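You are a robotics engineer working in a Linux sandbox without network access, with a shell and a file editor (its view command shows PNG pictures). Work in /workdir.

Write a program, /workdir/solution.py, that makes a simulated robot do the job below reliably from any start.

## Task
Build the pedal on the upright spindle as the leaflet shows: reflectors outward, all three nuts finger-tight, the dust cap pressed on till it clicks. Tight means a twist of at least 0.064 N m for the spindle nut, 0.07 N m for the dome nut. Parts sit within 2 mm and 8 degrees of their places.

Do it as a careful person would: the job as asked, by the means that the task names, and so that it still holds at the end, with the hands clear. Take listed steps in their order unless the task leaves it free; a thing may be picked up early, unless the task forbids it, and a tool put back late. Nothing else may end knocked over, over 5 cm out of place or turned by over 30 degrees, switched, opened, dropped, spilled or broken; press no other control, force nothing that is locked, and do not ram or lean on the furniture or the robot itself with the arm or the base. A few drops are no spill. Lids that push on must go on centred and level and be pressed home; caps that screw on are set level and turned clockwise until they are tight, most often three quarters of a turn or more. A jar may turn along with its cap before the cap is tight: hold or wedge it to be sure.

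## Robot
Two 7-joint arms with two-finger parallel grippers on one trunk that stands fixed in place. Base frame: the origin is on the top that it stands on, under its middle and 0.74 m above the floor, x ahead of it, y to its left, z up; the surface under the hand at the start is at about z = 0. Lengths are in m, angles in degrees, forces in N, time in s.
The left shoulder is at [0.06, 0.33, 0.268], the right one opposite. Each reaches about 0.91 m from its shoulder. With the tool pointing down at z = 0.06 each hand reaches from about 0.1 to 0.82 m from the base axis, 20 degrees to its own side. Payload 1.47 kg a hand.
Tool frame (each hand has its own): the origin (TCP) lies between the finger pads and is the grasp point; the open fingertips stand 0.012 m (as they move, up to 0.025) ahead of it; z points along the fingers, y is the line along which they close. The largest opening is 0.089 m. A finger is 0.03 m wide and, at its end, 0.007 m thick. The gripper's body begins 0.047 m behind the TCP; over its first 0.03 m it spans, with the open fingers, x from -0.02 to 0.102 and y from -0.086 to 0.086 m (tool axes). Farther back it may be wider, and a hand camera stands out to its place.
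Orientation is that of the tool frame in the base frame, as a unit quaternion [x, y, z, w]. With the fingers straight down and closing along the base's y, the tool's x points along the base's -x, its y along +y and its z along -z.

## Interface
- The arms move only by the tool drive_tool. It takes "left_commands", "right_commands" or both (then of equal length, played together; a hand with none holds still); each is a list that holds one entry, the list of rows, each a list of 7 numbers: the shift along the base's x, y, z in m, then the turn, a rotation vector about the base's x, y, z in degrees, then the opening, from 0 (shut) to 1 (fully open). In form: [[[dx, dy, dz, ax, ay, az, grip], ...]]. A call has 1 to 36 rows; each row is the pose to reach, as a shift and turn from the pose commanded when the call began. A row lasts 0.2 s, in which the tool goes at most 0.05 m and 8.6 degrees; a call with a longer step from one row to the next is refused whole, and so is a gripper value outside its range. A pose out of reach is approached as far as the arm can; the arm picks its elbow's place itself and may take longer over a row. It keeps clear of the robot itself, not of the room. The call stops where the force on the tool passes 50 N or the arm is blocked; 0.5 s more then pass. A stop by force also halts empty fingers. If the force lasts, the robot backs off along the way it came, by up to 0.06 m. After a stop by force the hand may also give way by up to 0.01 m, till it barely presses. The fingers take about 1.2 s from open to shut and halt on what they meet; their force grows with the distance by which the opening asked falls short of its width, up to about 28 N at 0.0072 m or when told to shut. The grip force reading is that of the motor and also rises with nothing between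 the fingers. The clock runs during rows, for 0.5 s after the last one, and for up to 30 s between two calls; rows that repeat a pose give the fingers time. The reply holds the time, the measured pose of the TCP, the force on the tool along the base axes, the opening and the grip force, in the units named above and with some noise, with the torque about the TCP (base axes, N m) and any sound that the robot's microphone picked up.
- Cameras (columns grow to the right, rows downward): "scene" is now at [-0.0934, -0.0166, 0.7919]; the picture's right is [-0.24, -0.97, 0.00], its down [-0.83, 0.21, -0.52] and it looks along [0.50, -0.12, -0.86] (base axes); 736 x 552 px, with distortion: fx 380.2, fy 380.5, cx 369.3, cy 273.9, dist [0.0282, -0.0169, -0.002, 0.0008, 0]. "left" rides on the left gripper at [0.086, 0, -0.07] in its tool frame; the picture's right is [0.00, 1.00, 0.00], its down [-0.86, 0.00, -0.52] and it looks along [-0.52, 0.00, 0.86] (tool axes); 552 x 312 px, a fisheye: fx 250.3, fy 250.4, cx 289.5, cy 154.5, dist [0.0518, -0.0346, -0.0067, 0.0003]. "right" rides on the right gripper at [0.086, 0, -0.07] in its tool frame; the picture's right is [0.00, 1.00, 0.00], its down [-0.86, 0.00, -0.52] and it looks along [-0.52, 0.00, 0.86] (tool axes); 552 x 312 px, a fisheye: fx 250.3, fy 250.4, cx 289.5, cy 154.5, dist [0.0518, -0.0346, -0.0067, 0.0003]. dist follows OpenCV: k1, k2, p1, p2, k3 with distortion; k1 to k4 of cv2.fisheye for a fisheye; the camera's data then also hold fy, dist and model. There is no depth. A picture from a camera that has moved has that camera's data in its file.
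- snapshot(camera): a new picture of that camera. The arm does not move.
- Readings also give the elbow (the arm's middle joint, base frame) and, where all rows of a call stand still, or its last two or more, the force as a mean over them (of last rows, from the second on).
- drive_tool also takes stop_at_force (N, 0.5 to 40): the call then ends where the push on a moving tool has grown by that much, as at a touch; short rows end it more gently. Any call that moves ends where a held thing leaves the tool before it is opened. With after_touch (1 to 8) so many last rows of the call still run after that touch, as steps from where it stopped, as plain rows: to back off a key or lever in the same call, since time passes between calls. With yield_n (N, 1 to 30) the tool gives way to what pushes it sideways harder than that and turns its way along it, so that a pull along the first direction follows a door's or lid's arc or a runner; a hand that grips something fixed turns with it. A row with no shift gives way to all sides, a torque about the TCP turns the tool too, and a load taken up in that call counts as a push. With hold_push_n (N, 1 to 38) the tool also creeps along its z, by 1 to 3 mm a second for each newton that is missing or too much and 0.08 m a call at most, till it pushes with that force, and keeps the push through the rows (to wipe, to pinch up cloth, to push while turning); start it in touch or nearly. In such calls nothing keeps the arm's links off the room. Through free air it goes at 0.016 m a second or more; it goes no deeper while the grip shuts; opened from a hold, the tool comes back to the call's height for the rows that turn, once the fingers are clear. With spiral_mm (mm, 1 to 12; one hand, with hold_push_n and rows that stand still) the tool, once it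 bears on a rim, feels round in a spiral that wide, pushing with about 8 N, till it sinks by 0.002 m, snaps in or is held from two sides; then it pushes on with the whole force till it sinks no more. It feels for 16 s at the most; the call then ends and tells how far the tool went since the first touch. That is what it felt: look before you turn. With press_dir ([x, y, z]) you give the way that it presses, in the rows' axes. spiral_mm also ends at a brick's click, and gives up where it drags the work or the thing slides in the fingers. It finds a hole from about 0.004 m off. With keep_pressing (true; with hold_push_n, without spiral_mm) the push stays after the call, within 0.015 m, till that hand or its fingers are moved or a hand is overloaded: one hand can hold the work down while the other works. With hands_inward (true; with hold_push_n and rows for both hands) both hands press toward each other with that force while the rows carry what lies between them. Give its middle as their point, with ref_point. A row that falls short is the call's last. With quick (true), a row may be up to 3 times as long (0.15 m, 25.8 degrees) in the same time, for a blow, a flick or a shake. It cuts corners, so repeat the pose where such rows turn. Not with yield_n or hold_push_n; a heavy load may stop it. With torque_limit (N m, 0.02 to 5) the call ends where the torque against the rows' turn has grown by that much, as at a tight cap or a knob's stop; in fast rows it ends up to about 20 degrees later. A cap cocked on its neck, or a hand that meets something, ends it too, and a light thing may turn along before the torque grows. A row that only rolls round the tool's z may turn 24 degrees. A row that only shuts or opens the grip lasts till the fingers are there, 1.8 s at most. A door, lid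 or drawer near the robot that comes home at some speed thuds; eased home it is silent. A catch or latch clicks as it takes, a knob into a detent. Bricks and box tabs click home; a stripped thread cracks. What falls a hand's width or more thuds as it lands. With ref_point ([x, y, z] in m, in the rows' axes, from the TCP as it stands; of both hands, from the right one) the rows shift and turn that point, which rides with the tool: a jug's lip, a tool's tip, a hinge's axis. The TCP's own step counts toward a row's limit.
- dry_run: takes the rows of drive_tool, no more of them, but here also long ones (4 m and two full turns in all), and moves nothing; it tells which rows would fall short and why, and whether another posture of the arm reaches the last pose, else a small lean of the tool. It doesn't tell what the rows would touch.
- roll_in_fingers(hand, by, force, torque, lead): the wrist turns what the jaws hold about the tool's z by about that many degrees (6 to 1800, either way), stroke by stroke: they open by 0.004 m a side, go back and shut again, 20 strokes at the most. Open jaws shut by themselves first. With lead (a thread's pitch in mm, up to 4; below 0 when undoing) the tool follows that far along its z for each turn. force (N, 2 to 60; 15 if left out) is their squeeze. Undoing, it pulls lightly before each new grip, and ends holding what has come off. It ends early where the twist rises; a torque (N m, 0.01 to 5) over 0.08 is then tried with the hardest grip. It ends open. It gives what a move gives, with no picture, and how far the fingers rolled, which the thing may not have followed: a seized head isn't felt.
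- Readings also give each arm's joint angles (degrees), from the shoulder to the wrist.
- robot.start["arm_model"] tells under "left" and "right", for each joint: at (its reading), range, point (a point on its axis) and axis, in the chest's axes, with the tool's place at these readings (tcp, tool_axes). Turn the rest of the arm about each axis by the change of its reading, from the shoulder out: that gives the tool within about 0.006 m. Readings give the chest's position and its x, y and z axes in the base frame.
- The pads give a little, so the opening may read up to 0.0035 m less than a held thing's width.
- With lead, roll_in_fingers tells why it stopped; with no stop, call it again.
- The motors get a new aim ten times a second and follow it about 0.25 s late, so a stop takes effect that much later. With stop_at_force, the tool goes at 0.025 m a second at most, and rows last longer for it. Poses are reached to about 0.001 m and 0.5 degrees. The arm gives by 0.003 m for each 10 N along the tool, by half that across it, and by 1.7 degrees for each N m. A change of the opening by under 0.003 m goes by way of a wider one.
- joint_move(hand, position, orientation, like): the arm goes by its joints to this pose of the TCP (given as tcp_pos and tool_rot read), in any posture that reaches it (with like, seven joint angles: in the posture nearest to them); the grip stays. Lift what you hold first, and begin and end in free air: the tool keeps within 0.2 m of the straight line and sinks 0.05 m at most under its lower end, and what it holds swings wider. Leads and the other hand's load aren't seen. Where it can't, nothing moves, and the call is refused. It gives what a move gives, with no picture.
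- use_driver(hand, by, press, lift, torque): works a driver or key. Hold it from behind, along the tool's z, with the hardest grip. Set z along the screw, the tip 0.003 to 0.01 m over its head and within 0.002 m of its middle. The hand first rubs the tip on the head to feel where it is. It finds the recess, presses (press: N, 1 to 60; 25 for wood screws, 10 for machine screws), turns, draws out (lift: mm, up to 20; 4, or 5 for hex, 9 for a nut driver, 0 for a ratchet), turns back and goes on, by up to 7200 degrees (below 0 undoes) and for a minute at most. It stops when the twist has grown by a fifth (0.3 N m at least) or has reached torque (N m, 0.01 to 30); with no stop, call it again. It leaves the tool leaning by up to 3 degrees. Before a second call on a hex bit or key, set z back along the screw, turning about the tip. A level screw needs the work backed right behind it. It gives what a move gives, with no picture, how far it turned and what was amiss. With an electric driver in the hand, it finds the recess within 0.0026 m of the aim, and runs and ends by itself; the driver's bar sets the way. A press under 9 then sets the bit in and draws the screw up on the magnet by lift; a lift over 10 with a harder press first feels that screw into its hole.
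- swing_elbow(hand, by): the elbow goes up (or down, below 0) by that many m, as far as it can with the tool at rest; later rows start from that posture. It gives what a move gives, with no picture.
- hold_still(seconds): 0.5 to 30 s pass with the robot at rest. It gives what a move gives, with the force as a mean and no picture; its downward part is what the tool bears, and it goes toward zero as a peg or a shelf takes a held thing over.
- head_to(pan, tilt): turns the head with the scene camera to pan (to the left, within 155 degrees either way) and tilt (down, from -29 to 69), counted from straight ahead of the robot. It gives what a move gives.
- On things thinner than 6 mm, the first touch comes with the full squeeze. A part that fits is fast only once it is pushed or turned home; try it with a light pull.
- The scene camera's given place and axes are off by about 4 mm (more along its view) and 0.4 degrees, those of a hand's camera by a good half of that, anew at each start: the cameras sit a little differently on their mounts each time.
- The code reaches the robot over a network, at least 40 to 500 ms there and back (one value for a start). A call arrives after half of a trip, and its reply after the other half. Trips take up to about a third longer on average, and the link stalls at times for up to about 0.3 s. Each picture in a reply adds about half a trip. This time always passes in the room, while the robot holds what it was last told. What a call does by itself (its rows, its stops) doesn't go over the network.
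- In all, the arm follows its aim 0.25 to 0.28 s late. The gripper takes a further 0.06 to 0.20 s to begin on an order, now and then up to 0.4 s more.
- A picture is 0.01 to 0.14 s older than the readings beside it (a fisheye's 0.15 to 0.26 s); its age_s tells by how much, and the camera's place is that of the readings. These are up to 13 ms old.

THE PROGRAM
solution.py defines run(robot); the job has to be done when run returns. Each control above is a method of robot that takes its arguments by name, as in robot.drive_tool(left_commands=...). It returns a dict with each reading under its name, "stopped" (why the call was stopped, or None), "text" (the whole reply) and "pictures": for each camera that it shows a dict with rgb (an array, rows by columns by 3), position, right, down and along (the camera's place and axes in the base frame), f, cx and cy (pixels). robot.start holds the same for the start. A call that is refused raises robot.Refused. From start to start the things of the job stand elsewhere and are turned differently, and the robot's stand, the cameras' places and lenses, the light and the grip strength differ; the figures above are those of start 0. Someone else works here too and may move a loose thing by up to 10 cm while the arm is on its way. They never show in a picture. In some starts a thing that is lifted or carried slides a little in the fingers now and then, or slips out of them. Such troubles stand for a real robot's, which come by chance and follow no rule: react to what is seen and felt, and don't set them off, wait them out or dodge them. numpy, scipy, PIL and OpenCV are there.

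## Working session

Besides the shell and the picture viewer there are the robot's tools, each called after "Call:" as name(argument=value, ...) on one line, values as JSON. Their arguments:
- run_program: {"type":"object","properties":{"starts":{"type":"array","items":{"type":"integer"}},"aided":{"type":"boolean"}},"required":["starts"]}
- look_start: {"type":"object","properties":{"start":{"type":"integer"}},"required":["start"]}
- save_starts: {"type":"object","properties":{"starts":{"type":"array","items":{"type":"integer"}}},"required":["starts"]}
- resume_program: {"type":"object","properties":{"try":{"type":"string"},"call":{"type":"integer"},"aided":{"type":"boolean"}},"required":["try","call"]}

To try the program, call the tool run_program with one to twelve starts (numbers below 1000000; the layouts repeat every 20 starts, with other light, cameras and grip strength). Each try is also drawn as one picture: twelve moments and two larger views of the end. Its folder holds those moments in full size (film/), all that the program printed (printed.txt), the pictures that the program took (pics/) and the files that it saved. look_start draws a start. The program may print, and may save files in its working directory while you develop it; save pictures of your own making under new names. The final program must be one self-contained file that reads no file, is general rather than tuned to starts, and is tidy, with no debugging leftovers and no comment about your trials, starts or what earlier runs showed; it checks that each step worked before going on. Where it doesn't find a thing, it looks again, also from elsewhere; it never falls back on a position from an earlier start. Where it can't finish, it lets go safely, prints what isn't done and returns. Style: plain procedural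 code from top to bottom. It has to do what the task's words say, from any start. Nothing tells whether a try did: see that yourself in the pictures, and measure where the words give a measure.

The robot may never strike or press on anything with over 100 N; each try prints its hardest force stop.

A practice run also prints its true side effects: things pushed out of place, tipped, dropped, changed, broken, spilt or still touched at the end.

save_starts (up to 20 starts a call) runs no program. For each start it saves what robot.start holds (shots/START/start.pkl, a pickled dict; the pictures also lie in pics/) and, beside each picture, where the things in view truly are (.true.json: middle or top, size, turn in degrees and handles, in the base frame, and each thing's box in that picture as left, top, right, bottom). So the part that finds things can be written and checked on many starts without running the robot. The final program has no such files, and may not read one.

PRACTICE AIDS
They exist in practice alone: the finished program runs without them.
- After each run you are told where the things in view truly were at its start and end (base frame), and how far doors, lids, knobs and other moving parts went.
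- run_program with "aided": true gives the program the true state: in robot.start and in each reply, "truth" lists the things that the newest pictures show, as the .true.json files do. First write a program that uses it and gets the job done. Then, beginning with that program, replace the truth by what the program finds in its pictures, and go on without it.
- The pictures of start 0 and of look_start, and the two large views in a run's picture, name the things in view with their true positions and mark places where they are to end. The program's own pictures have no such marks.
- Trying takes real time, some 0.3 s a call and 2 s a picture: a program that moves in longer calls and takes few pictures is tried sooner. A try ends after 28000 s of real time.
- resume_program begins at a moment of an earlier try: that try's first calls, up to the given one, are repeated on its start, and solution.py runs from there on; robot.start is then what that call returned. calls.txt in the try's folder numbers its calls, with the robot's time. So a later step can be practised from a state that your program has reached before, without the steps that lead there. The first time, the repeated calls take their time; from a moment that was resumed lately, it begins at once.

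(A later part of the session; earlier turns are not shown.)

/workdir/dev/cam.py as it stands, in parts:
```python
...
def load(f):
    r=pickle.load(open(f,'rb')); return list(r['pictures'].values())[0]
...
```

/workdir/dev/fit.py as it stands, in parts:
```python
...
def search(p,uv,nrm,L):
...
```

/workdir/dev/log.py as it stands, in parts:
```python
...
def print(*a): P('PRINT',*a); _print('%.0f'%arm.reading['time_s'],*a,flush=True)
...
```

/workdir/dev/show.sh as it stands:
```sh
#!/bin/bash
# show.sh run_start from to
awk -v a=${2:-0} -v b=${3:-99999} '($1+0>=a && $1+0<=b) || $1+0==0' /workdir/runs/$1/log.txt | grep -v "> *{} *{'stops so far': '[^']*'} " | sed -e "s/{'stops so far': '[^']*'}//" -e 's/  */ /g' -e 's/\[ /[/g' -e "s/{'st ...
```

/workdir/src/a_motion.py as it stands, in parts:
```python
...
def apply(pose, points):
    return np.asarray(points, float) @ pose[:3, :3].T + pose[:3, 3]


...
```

```bash
cd /workdir; dev/show.sh 035_start8 808 860 175 | head -24; echo ...; dev/show.sh 035_start8 1160 1256 175 | head -24;  echo ...; dev/show.sh 035_start8 1818 1885 175 | head -20; echo; dev/show.sh 035_start8 2097 2175 175 | head -24
```

```text
 808.6 held view 104 0.64 d [-0.3 -0.2 -0.2] rot [0. -0.1 0.1] foot [163.6 -161.4 20.3] tb [0.4 -0.6 -0.3] yaw 90.0 tilt 180
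 808.6 picked gap 24.2 lean [-0. -0.] foot [163.6 -161.4 20.3] tb [0.4 -0.6 -0.3] yaw 90.0 tilt 180
 813.5 held view 105 0.61 d [0.5 0.3 0.2] rot [-0.1 0.3 0.1] foot [349.9 -100.8 155.1] tb [-0. -0.2 -0.1] yaw 90.0 tilt 180
 816.3 held view 106 0.48 d [-0.3 0.2 -0.2] rot [-0.1 -0.1 0.1] foot [346.4 -101.1 123.3] tb [-0.5 -0.7 -0.3] yaw 90.0 tilt 179
 823.5 in [-1. 0.3 -5.6] foot [347.4 -100.8 111.9] tb [-0.5 0. 0.1] yaw 90.0 tilt 180
 825.0 > f5 row 4 z 174.8 side [1. 0.7] F [-1.2, 0.2, 2.6] T [0.05, -0.01, 0.0] gap 24.2 foot [348.6 -100. 109.8] tb [0.4 0.3 0.2] yaw 90.0 tilt 179
 830.2 > f5 row 9 z 174.9 side [-0.2 0.2] F [-0.1, 0.9, 1.7] T [0.04, -0.02, 0.03] gap 24.2 foot [345.7 -101.1 109.9] tb [0.3 0.2 0.1] yaw 90.0 tilt 180
 835.3 > f5 row 9 z 174.7 side [1.2 1.6] F [-0.4, 1.2, 1.2] T [0.01, 0.02, 0.05] gap 24.2 foot [348. -100.2 109.7] tb [0. -0.7 0.3] yaw 90.0 tilt 180
 840.0 > f5 row 7 z 175.0 side [-0.6 0.1] F [-0.1, 1.7, 0.7] T [0.01, -0.02, -0.02] gap 24.2 foot [347. -101.4 110. ] tb [-0. -0.6 -0. ] yaw 90.0 tilt 180
 845.4 > f5 row 11 z 174.5 side [-0.4 1.1] F [-0.1, 0.3, 0.9] T [0.03, -0.01, 0.02] gap 24.2 foot [346.9 -100.1 109.5] tb [0.2 -0.6 -0.5] yaw 90.0 tilt 180
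 850.2 > f5 row 8 z 174.9 side [0.9 -0.3] F [-0.5, -0.4, 0.1] T [0.0, 0.01, 0.02] gap 24.2 foot [348.3 -101.2 109.9] tb [-0.4 -0.6 0.1] yaw 90.0 tilt 180
 854.8 > f5 row 7 z 174.6 side [-0.4 2.4] F [0.6, 0.9, 0.3] T [0.0, 0.02, -0.01] gap 24.2 foot [346.7 -99.1 109.6] tb [0.2 -0.7 -0.6] yaw 90.0 tilt 180
 859.7 > f5 row 8 z 174.8 side [-0.9 0.7] F [0.0, 0.3, 0.5] T [0.05, -0.03, -0.01] gap 24.2 foot [346.5 -102.1 109.8] tb [-0.5 0.4 0.2] yaw 90.0 tilt 180
...
1163.4 > f3 row 11 z 184.5 side [1.4 0.4] F [0.3, -0.3, 0.6] T [0.0, -0.01, -0.01] gap 24.0 foot [350. -101.9 118. ] tb [-0.1 -0. 0. ] yaw 90.0 tilt 179
1166.9 > f3 row 8 z 184.7 side [-1.2 1.2] F [0.9, 0.0, 0.0] T [-0.01, 0.0, 0.0] gap 24.0 foot [348.6 -102.3 118.2] tb [0.5 0. -0.2] yaw 89.0 tilt 180
1172.4 in [-0.7 -1.1 -4.7] foot [347.6 -102.2 112.8] tb [0.3 -0.7 -0.8] yaw 90.0 tilt 179
1173.9 > f5 row 4 z 176.0 side [1.6 -0.3] F [0.4, 1.1, -0.5] T [0.12, 0.0, -0.01] gap 24.0 foot [349.2 -102.4 109.5] tb [-0.3 -0.5 -0.5] yaw 90.0 tilt 179
1178.3 > f5 row 6 z 176.7 side [0.2 1.1] F [-0.4, 0.0, 2.2] T [0.0, 0.0, -0.01] gap 24.0 foot [347.3 -101.3 110.2] tb [-0.3 -0.6 -0.2] yaw 90.0 tilt 179
1183.4 > f5 row 9 z 176.8 side [1. 0.6] F [0.0, -0.1, -0.3] T [0.03, 0.04, 0.0] gap 24.0 foot [347.5 -102.2 110.3] tb [-0.5 -0.6 -0.3] yaw 90.0 tilt 179
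1188.4 > f5 row 9 z 176.2 side [1.1 0.6] F [-0.3, -0.5, -0.6] T [0.01, 0.0, 0.01] gap 24.0 foot [348.4 -101.9 109.7] tb [-0.4 0. -0.7] yaw 90.0 tilt 179
1200.4 > f5 row 5 z 115.4 side [-0.7 0.1] F [-0.1, 0.8, 0.9] T [0.05, 0.0, 0.03] gap 24.0 foot [346.7 -101.7 48.9] tb [0.3 -0.2 0.1] yaw 90.0 tilt 179
1205.4 > f5 row 7 z 115.8 side [0.3 0.3] F [0.5, 3.2, -0.6] T [0.01, -0.05, 0.03] gap 24.0 foot [346. -101.9 49.3] tb [0. 0.1 -0.3] yaw 90.0 tilt 179
1209.9 > f5 row 6 z 115.8 side [1.6 0.3] F [1.0, 3.4, -0.1] T [0.04, 0.02, 0.01] gap 24.0 foot [347.1 -101.9 49.3] tb [-0.1 0.1 -0.3] yaw 90.0 tilt 179
1214.5 > f5 row 7 z 115.9 side [1.2 0.2] F [-1.2, 2.9, 1.0] T [0.02, 0.0, -0.01] gap 24.0 foot [347.7 -102. 49.4] tb [-0.7 0.2 -0.4] yaw 90.0 tilt 179
1219.4 > f5 row 8 z 115.8 side [0.1 0.3] F [-0.2, 0.6, 1.0] T [-0.03, 0.01, -0.02] gap 24.0 foot [345. -102. 49.3] tb [-0.1 0.1 -0.3] yaw 90.0 tilt 179
1223.9 > f5 row 7 z 115.9 side [-0.3 -0.2] F [0.3, 1.6, 1.0] T [0.01, -0.01, -0.02] gap 24.0 foot [348. -101.7 49.4] tb [0. -0.1 -0.4] yaw 90.0 tilt 179
1229.0 > f5 row 9 z 115.5 side [1. 0.5] F [1.0, -0.5, 0.8] T [-0.03, -0.01, -0.01] gap 24.0 foot [347.1 -100.8 49. ] tb [-0.1 -0.1 0. ] yaw 90.0 tilt 179
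1233.4 > f5 row 6 z 115.7 side [-0.6 0.1] F [0.7, 0.7, 1.2] T [-0.03, -0.01, 0.04] gap 24.0 foot [345.8 -101.8 49.2] tb [0.2 -0.1 -0.2] yaw 90.0 tilt 179
1238.5 > f5 row 9 z 115.3 side [0.5 0.8] F [-0.4, -0.2, 0.4] T [-0.04, -0.03, 0.0] gap 24.0 foot [349. -100.5 48.8] tb [0. -0.4 0.2] yaw 90.0 tilt 179
1243.2 > f5 row 7 z 115.7 side [0.1 0. ] F [0.6, -0.2, 0.0] T [-0.03, 0.01, 0.0] gap 24.0 foot [344.7 -100.7 49.2] tb [0.2 -0.2 -0.2] yaw 90.0 tilt 179
1248.1 > f5 row 7 z 115.6 side [0.8 0.6] F [-0.7, 0.9, 1.4] T [0.0, -0.03, 0.01] gap 24.0 foot [347.6 -101.6 49.1] tb [0.4 -0.3 -0.1] yaw 90.0 tilt 179
1252.7 > f5 row 6 z 115.0 side [0.4 0. ] F [1.0, 0.6, -0.3] T [0.0, 0.03, 0.01] gap 24.0 foot [347.3 -100.3 48.5] tb [-0.3 -0.6 -0.5] yaw 90.0 tilt 179
1252.7 slid foot [347.3 -100.3 48.5] tb [-0.3 -0.6 -0.5] yaw 90.0 tilt 179
...
1818.7 held view 209 0.54 d [-0. 0. -0.] rot [-0. -0. -0.] foot [376.5 -235.1 39.2] tb [-0.5 -0. 0.3] yaw -10.0 tilt 0
1818.7 picked gap 2.9 lean [0.2 -0.2] foot [376.5 -235.1 39.2] tb [-0.5 -0. 0.3] yaw -10.0 tilt 0
1824.6 held view 210 0.70 d [0. -0.3 -0. ] rot [0.1 0. -0.2] foot [347. -167.1 153.6] tb [0.1 0.1 -0.1] yaw 89.0 tilt 0
1827.5 held view 211 0.62 d [-0.1 -0. -0. ] rot [0. -0.1 -0. ] foot [347.2 -167.3 116.4] tb [-0.1 0.2 0.1] yaw 89.0 tilt 0
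1832.1 > f2.0 row 5 z 179.9 side [0.2 0.2] F [0.5, -0.8, 0.7] T [0.01, 0.03, 0.03] gap 2.9 foot [345.8 -168.1 108. ] tb [0. 0.1 -0.5] yaw 89.0 tilt 1
1835.9 > f2.0 row 9 z 179.8 side [0.4 -0.4] F [0.0, 0.0, 0.5] T [0.02, 0.02, 0.0] gap 2.9 foot [346.6 -168.7 107.9] tb [-0.5 0.6 -0.4] yaw 89.0 tilt 0
1839.7 > f2.0 row 10 z 179.8 side [0.7 -0.1] F [1.5, 0.4, 0.3] T [0.0, 0.0, 0.0] gap 2.9 foot [346.2 -168.9 107.9] tb [-0.3 0.2 -0.4] yaw 89.0 tilt 1
1843.6 > f2.0 row 10 z 179.8 side [-0.7 0.5] F [0.6, 0.2, 0.7] T [-0.01, -0.04, -0.01] gap 2.9 foot [345.7 -168.7 107.9] tb [-0.6 0.6 -0.4] yaw 89.0 tilt 0
1847.2 > f2.0 row 9 z 180.1 side [-0.3 0.1] F [1.0, -0.1, 1.3] T [-0.04, -0.02, 0.0] gap 2.9 foot [345. -168.3 108.2] tb [-0.1 0.3 -0.7] yaw 89.0 tilt 0
1850.6 > f2.0 row 7 z 180.1 side [1.2 -0.2] F [-0.1, -0.2, 0.3] T [0.04, -0.01, -0.02] gap 2.9 foot [347.4 -168.7 108.2] tb [-0.3 0.6 -0.7] yaw 89.0 tilt 0
1853.9 > f2.0 row 7 z 179.9 side [1. 0.5] F [0.8, -0.1, 0.6] T [0.03, -0.04, 0.0] gap 2.9 foot [346. -167.6 108. ] tb [-0.1 -0.2 -0.5] yaw 89.0 tilt 1
1856.0 held view 212 0.61 d [-0.1 0.2 -0. ] rot [-0.1 -0.1 0.2] foot [346.2 -168.6 109.4] tb [-0.1 -0.3 0.1] yaw 89.0 tilt 0
1858.3 > f2.0 row 6 z 179.9 side [-0.9 0.2] F [-0.1, 0.2, 0.8] T [-0.02, 0.0, -0.03] gap 2.9 foot [345.3 -168.4 108. ] tb [-0.2 0.5 -0.5] yaw 89.0 tilt 0
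1861.8 > f2.0 row 8 z 179.8 side [0.5 0.5] F [-0.2, -0.2, 0.9] T [-0.05, -0.03, 0.01] gap 2.9 foot [346. -168.8 107.9] tb [-0.1 -0.4 -0.4] yaw 89.0 tilt 1
1865.5 > f2.0 row 9 z 179.7 side [0.1 -0.2] F [0.1, 0.1, 0.4] T [0.0, 0.03, -0.03] gap 2.9 foot [345.1 -168.4 107.8] tb [-0.3 -0.5 -0.3] yaw 89.0 tilt 1
1869.2 > f2.0 row 9 z 179.7 side [0.1 0.3] F [0.3, 0.1, 0.3] T [0.03, -0.03, -0.01] gap 2.9 foot [346.7 -168.7 107.8] tb [-0.6 -0.2 -0.3] yaw 89.0 tilt 0
1873.2 > f2.0 row 10 z 179.8 side [-1. 0.4] F [-0.3, -0.4, 0.6] T [-0.01, 0.01, 0.0] gap 2.9 foot [346. -168. 107.9] tb [0.1 -0. -0.4] yaw 89.0 tilt 0
1876.3 > f2.0 row 6 z 179.7 side [0.6 1.1] F [0.5, 0.4, 0.8] T [0.02, 0.04, 0.0] gap 2.9 foot [344.6 -168.2 107.8] tb [0.2 0. -0.3] yaw 89.0 tilt 1
1880.5 > f2.0 row 11 z 180.0 side [0.6 1.7] F [0.6, 0.4, -0.3] T [-0.04, -0.02, 0.0] gap 2.9 foot [347.2 -167.8 108.1] tb [-0.2 -0.1 -0.6] yaw 89.0 tilt 1
1884.0 > f2.0 row 8 z 179.8 side [-0.7 0.4] F [-0.1, -0.4, -0.1] T [0.02, -0.04, -0.02] gap 2.9 foot [345.5 -167.8 107.9] tb [-0.4 -0.2 -0.4] yaw 89.0 tilt 0

2097.5 held view 237 0.69 d [-0.2 0.5 0.1] rot [-0.1 -0.2 0.5] foot [125.8 41.3 21.6] tb [0.8 0.3 0.1] yaw 125.0 tilt 90
2097.5 picked gap 15.6 lean [1.7 -0.3] foot [125.8 41.3 21.6] tb [0.8 0.3 0.1] yaw 125.0 tilt 90
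2109.5 held view 238 0.44 d [-0.2 0.3 0. ] rot [-0.1 -0.1 0.4] foot [343.8 -166.3 153.2] tb [-0.1 0.3 0.3] yaw -93.0 tilt 179
2112.4 held view 239 0.50 d [-0.1 -0. 0.1] rot [-0. -0.1 0. ] foot [345.8 -165.9 116.5] tb [0. -0.1 0. ] yaw -93.0 tilt 179
2117.9 > f2.0 row 10 z 167.9 side [-1.5 -0.9] F [-0.5, -0.6, -0.3] T [0.0, 0.03, 0.01] gap 15.6 foot [344. -166.5 107.5] tb [0.1 -0.5 -0. ] yaw -93.0 tilt 179
2121.1 > f2.0 row 7 z 168.2 side [1. -0.1] F [-1.3, -0.1, 0.4] T [-0.02, 0.0, 0.0] gap 15.6 foot [345.8 -165.9 107.9] tb [0. -0.1 -0.4] yaw -93.0 tilt 179
2124.3 > f2.0 row 7 z 168.1 side [-0.3 -0.4] F [0.5, -0.9, 0.1] T [0.01, -0.02, 0.01] gap 15.6 foot [344.7 -167.2 107.7] tb [0.3 -0.9 -0.2] yaw -92.0 tilt 178
2128.1 > f2.0 row 9 z 168.0 side [0.3 -0.3] F [-0.1, 0.4, 1.0] T [-0.01, 0.01, 0.03] gap 15.6 foot [345.2 -166.6 107.6] tb [-0.2 -0.5 -0.1] yaw -92.0 tilt 178
2132.0 > f2.0 row 10 z 168.0 side [-0.9 0.5] F [-0.4, -0.1, 0.5] T [0.01, 0.05, 0.0] gap 15.6 foot [344.3 -166.3 107.6] tb [-0.3 -0.8 -0.1] yaw -92.0 tilt 177
2135.7 > f2.0 row 9 z 168.3 side [1.1 -0.3] F [0.1, 0.0, 1.0] T [0.04, 0.0, -0.01] gap 15.6 foot [346.9 -166.7 107.9] tb [0.1 -1.4 -0.4] yaw -93.0 tilt 177
2139.2 > f2.0 row 8 z 167.8 side [-1.4 -0.4] F [0.3, -0.1, 1.4] T [0.05, -0.03, 0.0] gap 15.6 foot [344.8 -166.6 107.4] tb [0.2 -1.4 0.1] yaw -93.0 tilt 177
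2141.3 held view 240 0.62 d [0.3 0.2 -0.1] rot [-0. 0.2 0.2] foot [344.3 -167.9 110.6] tb [-0.4 -1.2 -0.1] yaw -93.0 tilt 177
2144.3 > f2.0 row 9 z 168.1 side [0.2 0.9] F [-0.4, -0.7, -0.1] T [0.01, 0.0, 0.0] gap 15.6 foot [344.5 -167. 107.6] tb [0.4 -1.1 -0.1] yaw -93.0 tilt 176
2148.4 > f2.0 row 11 z 167.8 side [0.4 -0.2] F [-0.4, -0.6, 0.4] T [-0.01, 0.02, 0.0] gap 15.6 foot [345.8 -166.3 107.5] tb [0.2 -1.6 -0. ] yaw -92.0 tilt 176
2152.1 > f2.0 row 9 z 167.8 side [-0.9 0.2] F [-0.6, 0.7, 0.8] T [0.0, 0.0, 0.0] gap 15.6 foot [343.8 -165.7 107.5] tb [0.2 -1.2 -0. ] yaw -92.0 tilt 176
2156.3 > f2.0 row 11 z 167.5 side [0.8 -2.1] F [0.3, -1.0, 0.9] T [0.01, 0.01, 0.02] gap 15.6 foot [345.7 -169.3 107. ] tb [0.2 -2. 0.5] yaw -93.0 tilt 175
2160.3 > f2.0 row 11 z 167.6 side [0.6 0.7] F [0.2, 0.1, 1.0] T [0.02, 0.01, 0.03] gap 15.6 foot [345.7 -164.3 107.3] tb [-0.6 -1.7 0.2] yaw -92.0 tilt 176
2164.1 > f2.0 row 9 z 167.6 side [0.2 -0.1] F [0.7, 0.4, 0.2] T [-0.03, 0.01, -0.02] gap 15.6 foot [344.8 -166.4 107.3] tb [0.2 -1.6 0.2] yaw -92.0 tilt 175
2169.4 in [0.5 0.7 -4.5] foot [345.6 -165.9 103.8] tb [0.4 -2. 0.7] yaw -93.0 tilt 175
2173.1 slid foot [345.4 -166.9 94.2] tb [-0.4 -2. 0.3] yaw -93.0 tilt 174
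```

```bash
cd /workdir; cat > dev/t70.py <<'E'
import glob,re
for f in sorted(glob.glob('runs/0[23]*/log.txt')):
    L=open(f).read().split('\n'); cur=None; out=[]; n=0; lv=[]; tt=''
    for l in L:
        m=re.search(r'^ *[\d.]+ +(fit_\w+)',l)
        if m: cur=m.group(1); n=0; lv=[]
        if cur not in('fit_tread','fit_reflector'): continue
        if 'seat view' in l and ' tread ' in l:
            m=re.search(r'tilt (\d+)',l); tt=m.group(1) if m else '?'
        if 'picked' in l: n=0; lv=[]
        if '> ' in l and 'stop_at_force' in l and 'foot' in l:
            n+=1; z=re.search(r'foot \[([^\]]*)\]',l).group(1).split()[-1]; lv.append(round(float(z)))
        t=re.search(r'tilt (\d+)',l); t=t.group(1) if t else '?'
        if re.search(r'^ *[\d.]+ +in \[',l): out.append('%s in%d(t%s)'%(cur[4].upper(),n,t if cur=='fit_tread' else tt)); n=0; lv=[]
        if ' slid ' in l and cur=='fit_tread': out.append('hi%d lo%d'%(sum(z>100 for z in lv),sum(z<100 for z in lv))); n=0; lv=[]
        if 'TROUBLE' in l and ('sticks' in l or 'no way on' in l): out.append('%s FAIL%d(t%s)'%(cur[4].upper(),n,tt))
    if out: print(f[5:-8],' '.join(out))
E
python3 dev/t70.py
```

```text
021_start0 T in0(t1) hi3 lo1 T in0(t0) hi0 lo0 R in7(t0) R in3(t0)
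021_start1 T in0(t0) hi3 lo0 T in0(t0) hi2 lo0 R in17(t0) R in7(t0)
021_start6 T in0(t0) hi1 lo0 T in0(t0) hi0 lo0 R in12(t0)
023_start15 T in0(t0) hi1 lo0 T in2(t0) hi2 lo0 R in2(t0) R in1(t0)
023_start16 T in0(t0) hi0 lo1 T in1(t1) hi1 lo1 R in6(t0) R in3(t0)
023_start2 T in0(t1) hi0 lo0
025_start2 T in0(t1) T FAIL10(t) T in2(t1) hi0 lo1 T in1(t0) hi0 lo0 R in1(t0) R in27(t0)
031_start3 T in1(t0) hi0 lo0 T in0(t0) hi0 lo0 R in19(t0) R in0(t0)
031_start5 T in0(t0) hi0 lo0 T in1(t0) hi0 lo2 R in4(t0) R in9(t0)
031_start7 T in0(t0) hi2 lo0 T in0(t0) hi6 lo1 R in0(t0) R in0(t0)
031_start9 T in0(t1) hi0 lo1
033_start12 T in0(t0) hi0 lo0 T in0(t180) hi0 lo0 R in5(t0)
033_start3 T in1(t0) hi4 lo2 T in1(t1) hi4 lo16 T in1(t1) R in1(t0) R in2(t0)
033_start6 T in0(t180) hi6 lo0 T in0(t0) hi4 lo14 T in1(t0) R in5(t180) R in2(t0)
033_start9 T in2(t0) hi3 lo9 T in0(t1) hi0 lo1 T in0(t0) R in5(t0) R in3(t0)
035_start11 T in0(t0) hi0 lo0 T in0(t180) hi6 lo0 R in1(t0) R in3(t180)
035_start8 T in0(t180) T FAIL20(t) T in2(t179) hi4 lo12 T in6(t179) T in0(t180) hi6 lo0 R in2(t180) R FAIL30(t180) R in13(t180) R in2(t180)
```

```bash
cd /workdir; cat dev/lib.py | head -90; cat dev/t60.py; cat > dev/t71.py <<'E'
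import pickle,glob,sys,numpy as np
for run in sys.argv[1:]:
    last={}
    for f in sorted(glob.glob('runs/%s/view*.pkl'%run)):
        d=pickle.load(open(f,'rb'))
        for t in d['truth']:
            if 'leaflet' in t['name']:
                c=np.array(t['centre'])*1000
                if t['name'] not in last or np.linalg.norm(c-last[t['name']][0])>3: print(run,f[-7:-4],d['time'],t['name'],c,t['yaw'],t['tilt'],'last seen',last.get(t['name'],(0,0))[1])
                last[t['name']]=(c,d['time'])
E
python3 dev/t71.py 035_start10 035_start13
```

```text
import glob,pickle,sys,os,time
from PIL import Image
from scipy.optimize import least_squares
exec(''.join(open(f).read() for f in sorted(glob.glob('/workdir/src/*.py'))))
def save(name,im,sc=1):
    im=np.clip(im,0,255).astype('uint8')
    if sc!=1: im=cv2.resize(im,None,fx=sc,fy=sc,interpolation=cv2.INTER_CUBIC if sc>1 else cv2.INTER_AREA)
    Image.fromarray(im).save('/workdir/pics/'+name+'.png')
def tile(ims,cols):
    ims=[np.repeat(i[...,None],3,2) if i.ndim==2 else i for i in ims]
    h=max(i.shape[0] for i in ims);w=max(i.shape[1] for i in ims)
    ims=[np.pad(i,((0,h-i.shape[0]+2),(0,w-i.shape[1]+2),(0,0))) for i in ims]
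    while len(ims)%cols: ims.append(ims[0]*0)
    return np.vstack([np.hstack(ims[i:i+cols]) for i in range(0,len(ims),cols)])
import json
def dataset(s,n=None):
    d=pickle.load(open(glob.glob(f'/workdir/runs/01[56]_start{s}/survey.pkl')[0],'rb'))
    camera.table_colour=None; camera.mount=np.eye(4); camera.offset=np.zeros(3)
    if 'arm' in globals(): arm.base=np.array([60.,-330,0])
    V=[make_view(*o) for o in d['pics'][:n]]
    learn_table_colour(V[:15])
    for v in V[15:]: develop(v)
    T={}
    for c in('scene','left','right'):
        for t in json.load(open(f'/workdir/shots/{s}/pics/000_{c}.true.json'))['things']: T[(t['name'],tuple(np.round(t['centre'],2)))]=t
    for t in d['truth']: T[(t['name'],tuple(np.round(t['centre'],2)))]=t
    return V,list(T.values())
def overlay(v,things,centre,w=60,px=300,blockers=()):
    """upright crop round centre (w mm wide) with the shapes' edges"""
    c=eye(v); d=np.array(centre,float)-c; D=np.linalg.norm(d); d/=D
    r=np.cross(d,[0,0,1]); r/=np.linalg.norm(r); u=np.cross(r,d)
    s=np.linspace(-w/2,w/2,px)
    im=sample(v.rgb,project(v,np.array(centre)+s[None,:,None]*r-s[:,None,None]*u),cv2.INTER_CUBIC)
    im=np.ascontiguousarray(((im.clip(0,255)/255.)**0.7*255).astype('uint8'))
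    for shape,pose in things:
        n,_,_,o=seen_edges(v,shape,pose,blockers)
        q=apply(pose,shape.edges[n,0])-c; q=q*(D/(q@d))[:,None]
        for a,b,oo in zip((q@r/w+.5)*(px-1),(.5-q@u/w)*(px-1),o): cv2.circle(im,(int(a*16),int(b*16)),13,(255,0,0) if oo else (0,255,0),-1,cv2.LINE_AA,4)
    return im.astype(float)
def rv(P): return Rotation.from_matrix(P[:3,:3]).as_rotvec(degrees=True)
def subshape(shape,test):
    return SimpleNamespace(edges=shape.edges[test(*shape.edges[:,0].T)],solids=shape.solids)
def dims(V,shape,P,test,c=(0,0,0),iso=False,usez=True,reaches=(2.5,2,1.5,1.2),blockers=()):
    sub=subshape(shape,test); out=[0]
    ext=np.ptp(sub.edges[:,0],axis=0)
    def placed(a,b,z):
        if iso: b=a*ext[1]/ext[0]
        out[0]=(ext[0]+a,ext[1]+b,z*usez)
        return P@shift(*c)@shift(z=z*usez)@np.diag([1+a/ext[0],1+b/ext[1],1,1])@shift(*-np.array(c))
    fit(V,sub,placed,[9,9,9],reaches,blockers); return out[0]
def mkpart(d):
    k=KINDS[d['kind']]; return SimpleNamespace(**{'match':1,**d,'kind':k,'rest':k.rests[d['rest']]})
def loadview(run,n):
    d=pickle.load(open(glob.glob(f'/workdir/runs/{run}/view{n:03d}.pkl')[0],'rb'))
    camera.mount,camera.table_colour,arm.level=d['mount'],d['table'],d['level']; camera.offset=d.get('offset',np.zeros(3))+UP*d['level']; arm.base=np.array([60.,-330,0])
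    room.stand,room.pedal,room.leaflets=d['stand'],d['pedal'],d['leaflets']
    room.parts=[mkpart(p) for p in d['parts']]; room.built=[mkpart(p) for p in d['built']]; arm.held=mkpart(d['held']) if d['held'] else None
    v=make_view(d['pic'],d['tool'],d['gap']); v.d=d
    return v
np.set_printoptions(linewidth=220,suppress=True,precision=2)
def loadstate(run,n):
    global proven_route
    v=loadview(run,n); arm.aim=v.tool; arm.opening=v.opening
    f=[f for f in sorted(glob.glob(f'/workdir/runs/{run}/maps*.pkl')) if int(f[-7:-4])<=n][-1]
    room.boards,room.clutter=pickle.load(open(f,'rb'))
    room.holders=[]
    for peg,p in v.d.get('holders',[]):
        own=[q for q in room.parts if np.linalg.norm(q.pose[:2,3]-p[:2,3])<3]
        room.holders.append((holder_shape(peg,p),p,own[0] if own else 0))
    arm.reading={'right_tcp_pos':v.tool[:3,3]/1000,'right_tool_rot':Rotation.from_matrix(v.tool[:3,:3]).as_quat(),'right_joint angles':[0]*7,'right_opening':v.opening/1000}
    proven_route=lambda *a:True
    return v
def nearpart(x,y): return min(room.parts,key=lambda p:np.linalg.norm(middle_of(p)[:2]-(x,y)))
def showmaps(p,r=60):
    m=obstacles(p); c=cells(middle_of(p)); sl=np.s_[c[0]-r:c[0]+r,c[1]-r:c[1]+r]
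    return [cv2.resize(np.sqrt(h[sl][::-1,::-1])*22,(360,360),interpolation=0) for h in (m[0][0],m[1][0])]
def loadlayout(s):
    global proven_route
    d=pickle.load(open(f'/workdir/data/state{s}.pkl','rb'))
    room.parts=[mkpart(p) for p in d['parts']]; room.built=[]; room.boards,room.clutter=d['boards'],d['clutter']; room.stand=room.pedal=d['stand']; room.leaflets=d['leaflets']
    room.holders=[]; arm.base=np.array([60.,-330,0]); arm.held=None
    for peg,p in d['holders']:
        own=[q for q in room.parts if np.linalg.norm(q.pose[:2,3]-p[:2,3])<3]
        room.holders.append((holder_shape(peg,p),p,own[0] if own else 0))
    T=hand_pose([350,-300,300],0); arm.aim=T; arm.opening=89
    arm.reading={'right_tcp_pos':T[:3,3]/1000,'right_tool_rot':Rotation.from_matrix(T[:3,:3]).as_quat(),'right_joint angles':[0,0,0,0,0,0,-175+wrap(bearing(T[:3,3]-arm.base))*0],'right_opening':0.089}
    proven_route=lambda *a:True

def holder_shape(peg,p):
    if isinstance(peg,str): return HOLDERS.get(peg,PEG)
exec(open('/workdir/dev/lib.py').read())
TN={'end plate':'pedal end plate','barrel':'pedal barrel','tread':'rubber tread','reflector':'amber reflector','washer':'brass washer'}
def stocks(run):
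    ns=[int(f[-7:-4]) for f in sorted(glob.glob(f'/workdir/runs/{run}/view*.pkl'))[:200] if 'take_stock' in pickle.load(open(f,'rb'))['stack']]
    return [n for n in ns if n-1 not in ns]
for a in sys.argv[1:]:
    run,*n=a.split(':')
    for n in map(int,n or stocks(run)[:3]):
        try: loadstate(run,n)
        except Exception as e: print('nostate',e); loadview(run,n); room.holders=[]
        d=pickle.load(open(f'/workdir/runs/{run}/view{n:03d}.pkl','rb'))
        def mk(j):
            e=pickle.load(open(f'/workdir/runs/{run}/view{j:03d}.pkl','rb')); v=make_view(e['pic'],e['tool'],e['gap']); v.d=e; return v
        room.first_views=[mk(j) for j in range(15)]; V=[mk(j) for j in range(n,n+15)]
        T={(t['name'],tuple(t['centre'])):t for v in V for t in v.d['truth']}.values()
        views_from_above=lambda p:V; set_opening=lambda o:0; map_clutter=lambda v:0; room.mistakes=[]
        if run.startswith('030'): room.built=[]
        old=list(room.parts); t0=time.process_time(); take_stock(); line=''
        for p in room.parts:
            if any(p is q for q in old): continue
            m=middle_of(p); ts=[t for t in T if t['name']==TN.get(p.kind.name,p.kind.name)]
            t=min(ts,key=lambda t:np.linalg.norm(m-np.array(t['centre'])*1000)) if ts else None
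            line+=' | %s r%d %.2f d%s'%(p.kind.name,[r is p.rest for r in p.kind.rests].index(True),p.match,'%d t%d'%(np.linalg.norm(m-np.array(t['centre'])*1000),t['tilt']) if t else '?')
        print(run,n,'%.0fs'%(time.process_time()-t0),line,'MISSING',[k.name for k in KINDS.values() if count_missing(k)],flush=True)
035_start10 000 7.2 leaflet [530. -56. 133.] -92.0 0 last seen 0
035_start10 010 52.4 leaflet [ 347. -610.  133.] -90.0 0 last seen 40.6
035_start10 015 82.9 leaflet [530. -56. 133.] -92.0 0 last seen 70.4
035_start10 036 234.3 leaflet [ 347. -610.  133.] -90.0 0 last seen 221.0
035_start10 095 677.1 leaflet [530. -56. 133.] -92.0 0 last seen 329.6
035_start10 108 759.2 leaflet [ 524. -492.  133.] -82.0 0 last seen 755.3
035_start10 115 826.7 leaflet [530. -56. 133.] -92.0 0 last seen 784.3
035_start10 134 970.5 leaflet [ 524. -492.  133.] -82.0 0 last seen 966.6
035_start10 141 1037.0 leaflet [530. -56. 133.] -92.0 0 last seen 994.1
035_start10 157 1159.0 leaflet [ 524. -492.  133.] -82.0 0 last seen 1153.5
035_start10 178 1366.1 leaflet [530. -56. 133.] -92.0 0 last seen 1270.2
035_start10 391 3326.2 leaflet [ 524. -492.  133.] -82.0 0 last seen 3322.2
035_start10 398 3367.6 leaflet [530. -56. 133.] -92.0 0 last seen 3349.5
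035_start13 000 16.2 leaflet [ 505. -108.  133.] -91.0 0 last seen 0
035_start13 010 59.7 leaflet [ 347. -660.  133.] -90.0 0 last seen 50.7
035_start13 012 71.2 leaflet [ 505. -108.  133.] -91.0 0 last seen 64.8
035_start13 013 75.0 leaflet [ 347. -660.  133.] -90.0 0 last seen 71.2
035_start13 015 92.8 leaflet [ 505. -108.  133.] -91.0 0 last seen 78.7
035_start13 036 241.8 leaflet [ 347. -660.  133.] -90.0 0 last seen 232.5
035_start13 038 254.1 leaflet [ 505. -108.  133.] -91.0 0 last seen 245.4
035_start13 039 258.7 leaflet [ 347. -660.  133.] -90.0 0 last seen 254.1
035_start13 046 314.2 leaflet [ 505. -108.  133.] -91.0 0 last seen 263.1
035_start13 071 505.4 leaflet [ 347. -660.  133.] -90.0 0 last seen 497.7
035_start13 073 515.4 leaflet [ 505. -108.  133.] -91.0 0 last seen 509.0
035_start13 074 519.2 leaflet [ 347. -660.  133.] -90.0 0 last seen 515.4
035_start13 106 851.6 leaflet [ 505. -108.  133.] -91.0 0 last seen 522.9
035_start13 125 973.8 leaflet [ 354. -657.  133.] -92.0 0 last seen 966.4
035_start13 127 984.2 leaflet [ 505. -108.  133.] -91.0 0 last seen 977.5
035_start13 128 988.0 leaflet [ 354. -657.  133.] -92.0 0 last seen 984.2
035_start13 168 1306.2 leaflet [ 359. -659.  133.] -93.0 0 last seen 1286.5
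035_start13 188 1465.3 leaflet [ 365. -658.  133.] -94.0 0 last seen 1451.3
035_start13 220 1752.3 leaflet [ 374. -658.  133.] -96.0 0 last seen 1742.2
035_start13 342 2565.0 leaflet [ 505. -108.  133.] -91.0 0 last seen 1791.9
035_start13 352 2609.6 leaflet [ 400. -645.  133.] -101.0 0 last seen 2601.9
035_start13 354 2620.0 leaflet [ 505. -108.  133.] -91.0 0 last seen 2613.6
035_start13 355 2625.4 leaflet [ 400. -645.  133.] -101.0 0 last seen 2620.0
035_start13 362 2674.8 leaflet [ 505. -108.  133.] -91.0 0 last seen 2629.2
035_start13 381 2780.5 leaflet [ 400. -645.  133.] -101.0 0 last seen 2772.9
035_start13 383 2790.5 leaflet [ 505. -108.  133.] -91.0 0 last seen 2784.1
035_start13 384 2794.3 leaflet [ 400. -645.  133.] -101.0 0 last seen 2790.5
035_start13 392 2907.4 leaflet [ 505. -108.  133.] -91.0 0 last seen 2797.9
```

```bash
cd /workdir; dev/show.sh 035_start13 150 1130 150 | grep -v "held view\|^ *[0-9.]* *> f\|swing_elbow\|mount\|end plate [0-9-]* [0-9-]* [0-9.]* *;\|grip None\|dry:" | head -80
```

```text
 161.7 close large bearing views 21 n 3 [195. 49.4 25. ] yaw -1 tilt 0 match 1.78 tb [-0. 0.6 0. ] yaw -91.0 tilt 0
 161.7 grip yaw -256 lean 0 point [0. 0. 17.5] roll 147 clear [4, 6]
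 177.4 shut gap 22.0 z 46.5 27.4
 180.4 picked gap 22.0 lean [-0. 0.] foot [194.8 50.1 49.1] tb [0.2 -0.1 -0.1] yaw -91.0 tilt 0
 183.4 INJECT large bearing at [249.3 -101.6 175.3]
 183.4 TROUBLE dropped large bearing
 183.4 PRINT Trying again: dropped large bearing.
 183.4 free_hand
 185.7 take_stock
 263.1 TRUTH [(array([229., -23., 13.]), -81.0, 0)]
 263.1 clear_round_spindle
 263.1 fit_large_bearing
 287.6 close large bearing views 41 n 3 [228.9 -23.4 13. ] yaw 5 tilt 0 match 1.88 tb [0.1 0.4 0. ] yaw -81.0 tilt 0
 287.6 grip yaw 5 lean -0 point [0. 0. 17.5] roll -122 clear [4, 6]
 307.6 shut gap 21.9 z 36.1 27.9
 310.6 picked gap 21.9 lean [-0. -0.] foot [229.9 -25.2 49.3] tb [0.1 0.2 -0.3] yaw -80.0 tilt 0
 323.0 in [-0.5 -0.9 -6.5] foot [247.4 -131.1 124.5] tb [-0.4 0.1 0.5] yaw -90.0 tilt 0
 336.2 slid foot [248.8 -131. 68. ] tb [0.2 -0. -1. ] yaw -87.0 tilt 0
 347.6 seat view 48 large bearing THERE pedal -0.0 [0. 0.] match 1.40 tone 2.17 raised -0.3 turned 2.2 off [0.3 0.1] tb [-0.3 0.1 0.3] yaw -80.0 tilt 
 347.6 fit_barrel
 366.6 close barrel views 50 n 3 [30.8 -155.4 41.7] yaw 129 tilt 0 match 1.19 tb [0.2 0.4 0.3] yaw -51.0 tilt 0
 366.6 grip yaw -231 lean 0 point [7. 0. 8.] roll 141 clear [6, 5]
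 388.5 shut gap 20.9 z 79.6 27.6
 391.7 picked gap 20.9 lean [-0. 0.] foot [27.8 -155.7 93. ] tb [0.8 -0.1 0.2] yaw -51.0 tilt 0
 391.7 put_down 0.0
 418.2 close barrel views 56 n 3 [133.1 -123.3 41.7] yaw 120 tilt 0 match 1.23 tb [-0.1 0.3 0.3] yaw -60.0 tilt 0
 418.2 grip yaw -240 lean -0 point [0. 0. 8.] roll 142 clear [6, 6]
 442.7 shut gap 20.7 z 76.2 28.2
 445.7 picked gap 20.7 lean [0. -0.] foot [132.1 -124. 20. ] tb [0.5 0. 0.2] yaw -60.0 tilt 0
 447.9 INJECT barrel at [159.9 -122.4 225.7]
 447.9 TROUBLE dropped barrel
 447.9 PRINT Trying again: dropped barrel.
 447.9 free_hand
 449.9 take_stock
 522.9 TRUTH [(array([66., -162., 13.]), -75.0, 93)]
 580.5 close barrel views 76 n 3 [67.1 -161.4 12.7] yaw -75 L tilt 0 match 0.80 tb [-1.1 -0.6 0.3] yaw -75.0 tilt 93
 580.5 fit_barrel
 612.9 close barrel views 79 n 3 [67.1 -161.4 12.7] yaw -75 L tilt 0 match 0.81 tb [-1.1 -0.6 0.3] yaw -75.0 tilt 93
 612.9 grip yaw -165 lean -15 point [0. 0. 12.8] roll 78 clear [6, 6]
 631.5 TROUBLE a finger met something beside the barrel
 631.5 PRINT Trying again: a finger met something beside the barrel.
 642.5 > {} {'the right forearm leant on something, up to 4 N': ''} z 182.0 side [32.3 13.5] F [0.1, 0.6, -0.2] T [-0.06, -0.01, 0.02] gap 71.6 
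 657.9 close barrel views 83 n 3 [67.1 -161.2 12.7] yaw -75 L tilt 0 match 0.81 tb [-1.1 -0.8 0.3] yaw -75.0 tilt 93
 657.9 grip yaw -165 lean -30 point [7. 0. 12.8] roll 105 clear [6, 6]
 683.2 shut gap 62.9 z 26.3 26.3
 686.4 picked gap 62.9 lean [-0. 0.] foot [106.9 -151.5 34.7] tb [-0.7 -0.4 0.5] yaw -75.0 tilt 93
 686.4 put_down 0.0
 714.3 close barrel views 89 n 3 [122.6 -147.8 12.7] yaw -120 L tilt 0 match 0.92 tb [-0.6 0.8 0.3] yaw -120.0 tilt 93
 714.3 grip yaw -210 lean -0 point [0. 0. 12.8] roll 104 clear [6, 6]
 728.8 shut gap 62.8 z 24.0 27.8
 731.8 picked gap 62.8 lean [-0. -0.] foot [158.2 -168.8 34.8] tb [-1.1 0.9 0.4] yaw -120.0 tilt 93
 731.8 put_down 0.0
 759.7 close barrel views 95 n 3 [122.3 -153.3 12.7] yaw -90 L tilt 0 match 0.88 tb [-1.3 0.3 0.3] yaw -90.0 tilt 93
 759.7 grip yaw -0 lean -38 point [8. 0. 12.8] roll -92 clear [6, 6]
 784.2 shut gap 62.7 z 26.7 27.0
 787.2 picked gap 62.7 lean [-0. -0.] foot [163.7 -153. 35.1] tb [-1. -0.1 0.2] yaw -90.0 tilt 93
 787.2 put_down 93.1
 798.0 > joint_move {'position': [0.20903687271758797, -0.032238508782589194, 0.39982044739070244], 'orientation': [0.22948438674496974, 0.85620313285
 828.7 close barrel views 101 n 3 [133.7 -153.8 41.7] yaw -120 tilt 0 match 1.13 tb [0.3 -0.2 0.3] yaw -120.0 tilt 0
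 828.7 grip yaw -120 lean -0 point [0. 0. 8.] roll 3 clear [6, 6]
 843.3 shut gap 20.9 z 76.3 28.2
 846.3 picked gap 20.9 lean [0. -0.] foot [133.8 -153.5 20.4] tb [-0. 0.6 -0.1] yaw -120.0 tilt 0
 860.7 in [-0.2 -0.2 -4.6] foot [247.7 -130.4 126.4] tb [0.2 0.4 -0.2] yaw -90.0 tilt 0
 870.2 slid foot [247.7 -129.4 36.6] tb [0.3 -0.6 -0.4] yaw -90.0 tilt 0
 886.1 seat view 108 barrel THERE pedal -89.5 [0.2 0.7] match 1.00 tone 1.25 raised 0.1 turned 0.0 off [0. -0.] tb [-0.2 0.5 0.2] yaw -90.0 tilt 0
 886.1 fit_small_bearing
 900.0 close small bearing views 110 n 3 [193.7 -18.5 24.5] yaw 4 tilt 0 match 1.04 tb [0.3 0.5 0.5] yaw -91.0 tilt 0
 900.0 grip yaw -161 lean 0 point [0. 0. 19.] roll 50 clear [6, 6]
 912.0 shut gap 16.0 z 45.6 27.8
 915.0 picked gap 16.0 lean [-0. 0.] foot [193.6 -18.6 49. ] tb [0.4 -0.4 0.5] yaw -91.0 tilt 1
 917.8 > {} {'heard': 'thud'} z 175.1 side [56.7 -112.3] F [0.1, 0.2, 0.1] T [0.02, 0.01, 0.0] gap 29.7 
 917.8 INJECT small bearing at [250.5 -130.8 175.1]
 917.8 TROUBLE dropped small bearing
 917.8 PRINT Trying again: dropped small bearing.
 917.8 free_hand
 919.8 take_stock
 991.7 TRUTH [(array([36., -385., 8.]), -118.0, 90)]
1036.4 close small bearing views 130 n 3 [286.3 -577.5 18. ] yaw 175 L tilt 0 match 0.72 tb [-250.3 192.5 -10. ] yaw -118.0 tilt 90
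1036.4 fit_small_bearing
1055.8 close small bearing views 133 n 3 [270.8 -576.1 40. ] yaw -173 L tilt 14 match 0.56 tb [-234.8 191.1 -32. ] yaw -118.0 tilt 90
```

```bash
cd /workdir; export OMP_NUM_THREADS=1 OPENBLAS_NUM_THREADS=1; cat > dev/t72.py <<'E'
exec(open('/workdir/dev/lib.py').read())
for s in range(20):
    d=pickle.load(open(f'/workdir/data/state{s}.pkl','rb'))
    T={}
    for c in('scene','left','right'):
        for t in json.load(open(f'/workdir/shots/{s}/pics/000_{c}.true.json'))['things']: T[(t['name'],tuple(np.round(t['centre'],2)))]=t
    print(s,'stand',d['stand'][:2,3].round(),'found',[(apply(p,[96,0,0])[:2].round().astype(int).tolist()) for p in d['leaflets']],'true',[((np.array(t['centre'][:2])*1000).astype(int).tolist(),(np.array(t['size'])*1000).astype(int).tolist(),t['yaw']) for t in T.values() if 'leaflet' in t['name']])
print(sorted({(t['name'],tuple(t['size'])) for t in T.values()}))
E
python3 dev/t72.py
```

```text
0 stand [ 349. -130.] found [[631, 412], [635, -139], [448, -660]] true []
1 stand [348. -79.] found [[632, -79], [634, 467], [448, -609]] true []
2 stand [ 298. -231.] found [[580, 308], [570, -151], [398, -761]] true []
3 stand [ 347. -180.] found [[631, 360], [619, -204], [447, -712]] true []
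4 stand [ 349. -180.] found [[632, 361], [600, -172], [448, -711]] true []
5 stand [ 248. -129.] found [[530, -97], [530, 410], [348, -661]] true [([528, -97], [420, 193, 265], -91.0)]
6 stand [ 298. -131.] found [[580, 411], [555, -184], [398, -661]] true []
7 stand [ 298. -130.] found [[582, 412], [571, -118], [398, -660]] true [([568, -117], [420, 193, 265], -93.0)]
8 stand [ 347. -131.] found [[623, -123], [630, 411], [447, -661]] true []
9 stand [ 349. -380.] found [[631, 160], [633, 693], [600, -425], [448, -911]] true []
10 stand [247. -81.] found [[529, 460], [532, -57]] true [([530, -56], [420, 193, 265], -92.0)]
11 stand [ 347. -130.] found [[636, -167], [631, 413], [447, -660]] true []
12 stand [ 349. -180.] found [[632, 360], [595, -216], [449, -711]] true [([447, -710], [420, 193, 265], -90.0)]
13 stand [ 248. -131.] found [[507, -110], [529, 409], [348, -662]] true [([505, -108], [420, 193, 265], -91.0)]
14 stand [347. -81.] found [[593, -69], [629, 462], [447, -610]] true []
15 stand [347. -81.] found [[631, 462], [632, -108], [446, -610]] true []
16 stand [ 297. -130.] found [[580, 412], [566, -129], [399, -659]] true []
17 stand [ 348. -180.] found [[631, -180], [631, 361], [447, -711]] true []
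18 stand [ 298. -130.] found [[581, 411], [582, -140], [399, -661]] true [([579, -139], [420, 193, 265], -91.0)]
19 stand [ 348. -231.] found [[630, -231], [631, 309], [447, -761]] true []
[('amber reflector', (0.003, 0.016, 0.061)), ('brass washer', (0.015, 0.015, 0.002)), ('dome nut', (0.011, 0.013, 0.013)), ('dust cap', (0.025, 0.025, 0.02)), ('large bearing', (0.022, 0.022, 0.006)), ('pedal barrel', (0.086, 0.029, 0.083)), ('pedal end plate', (0.086, 0.029, 0.002)), ('rubber tread', (0.024, 0.024, 0.062)), ('shiny twenty-eight-tooth sprocket', (0.117, 0.117, 0.002)), ('shiny twenty-tooth sprocket', (0.085, 0.085, 0.002)), ('small bearing', (0.016, 0.016, 0.005)), ('spindle nut', (0.013, 0.015, 0.006)), ('spoke guard', (0.142, 0.142, 0.002))]
```

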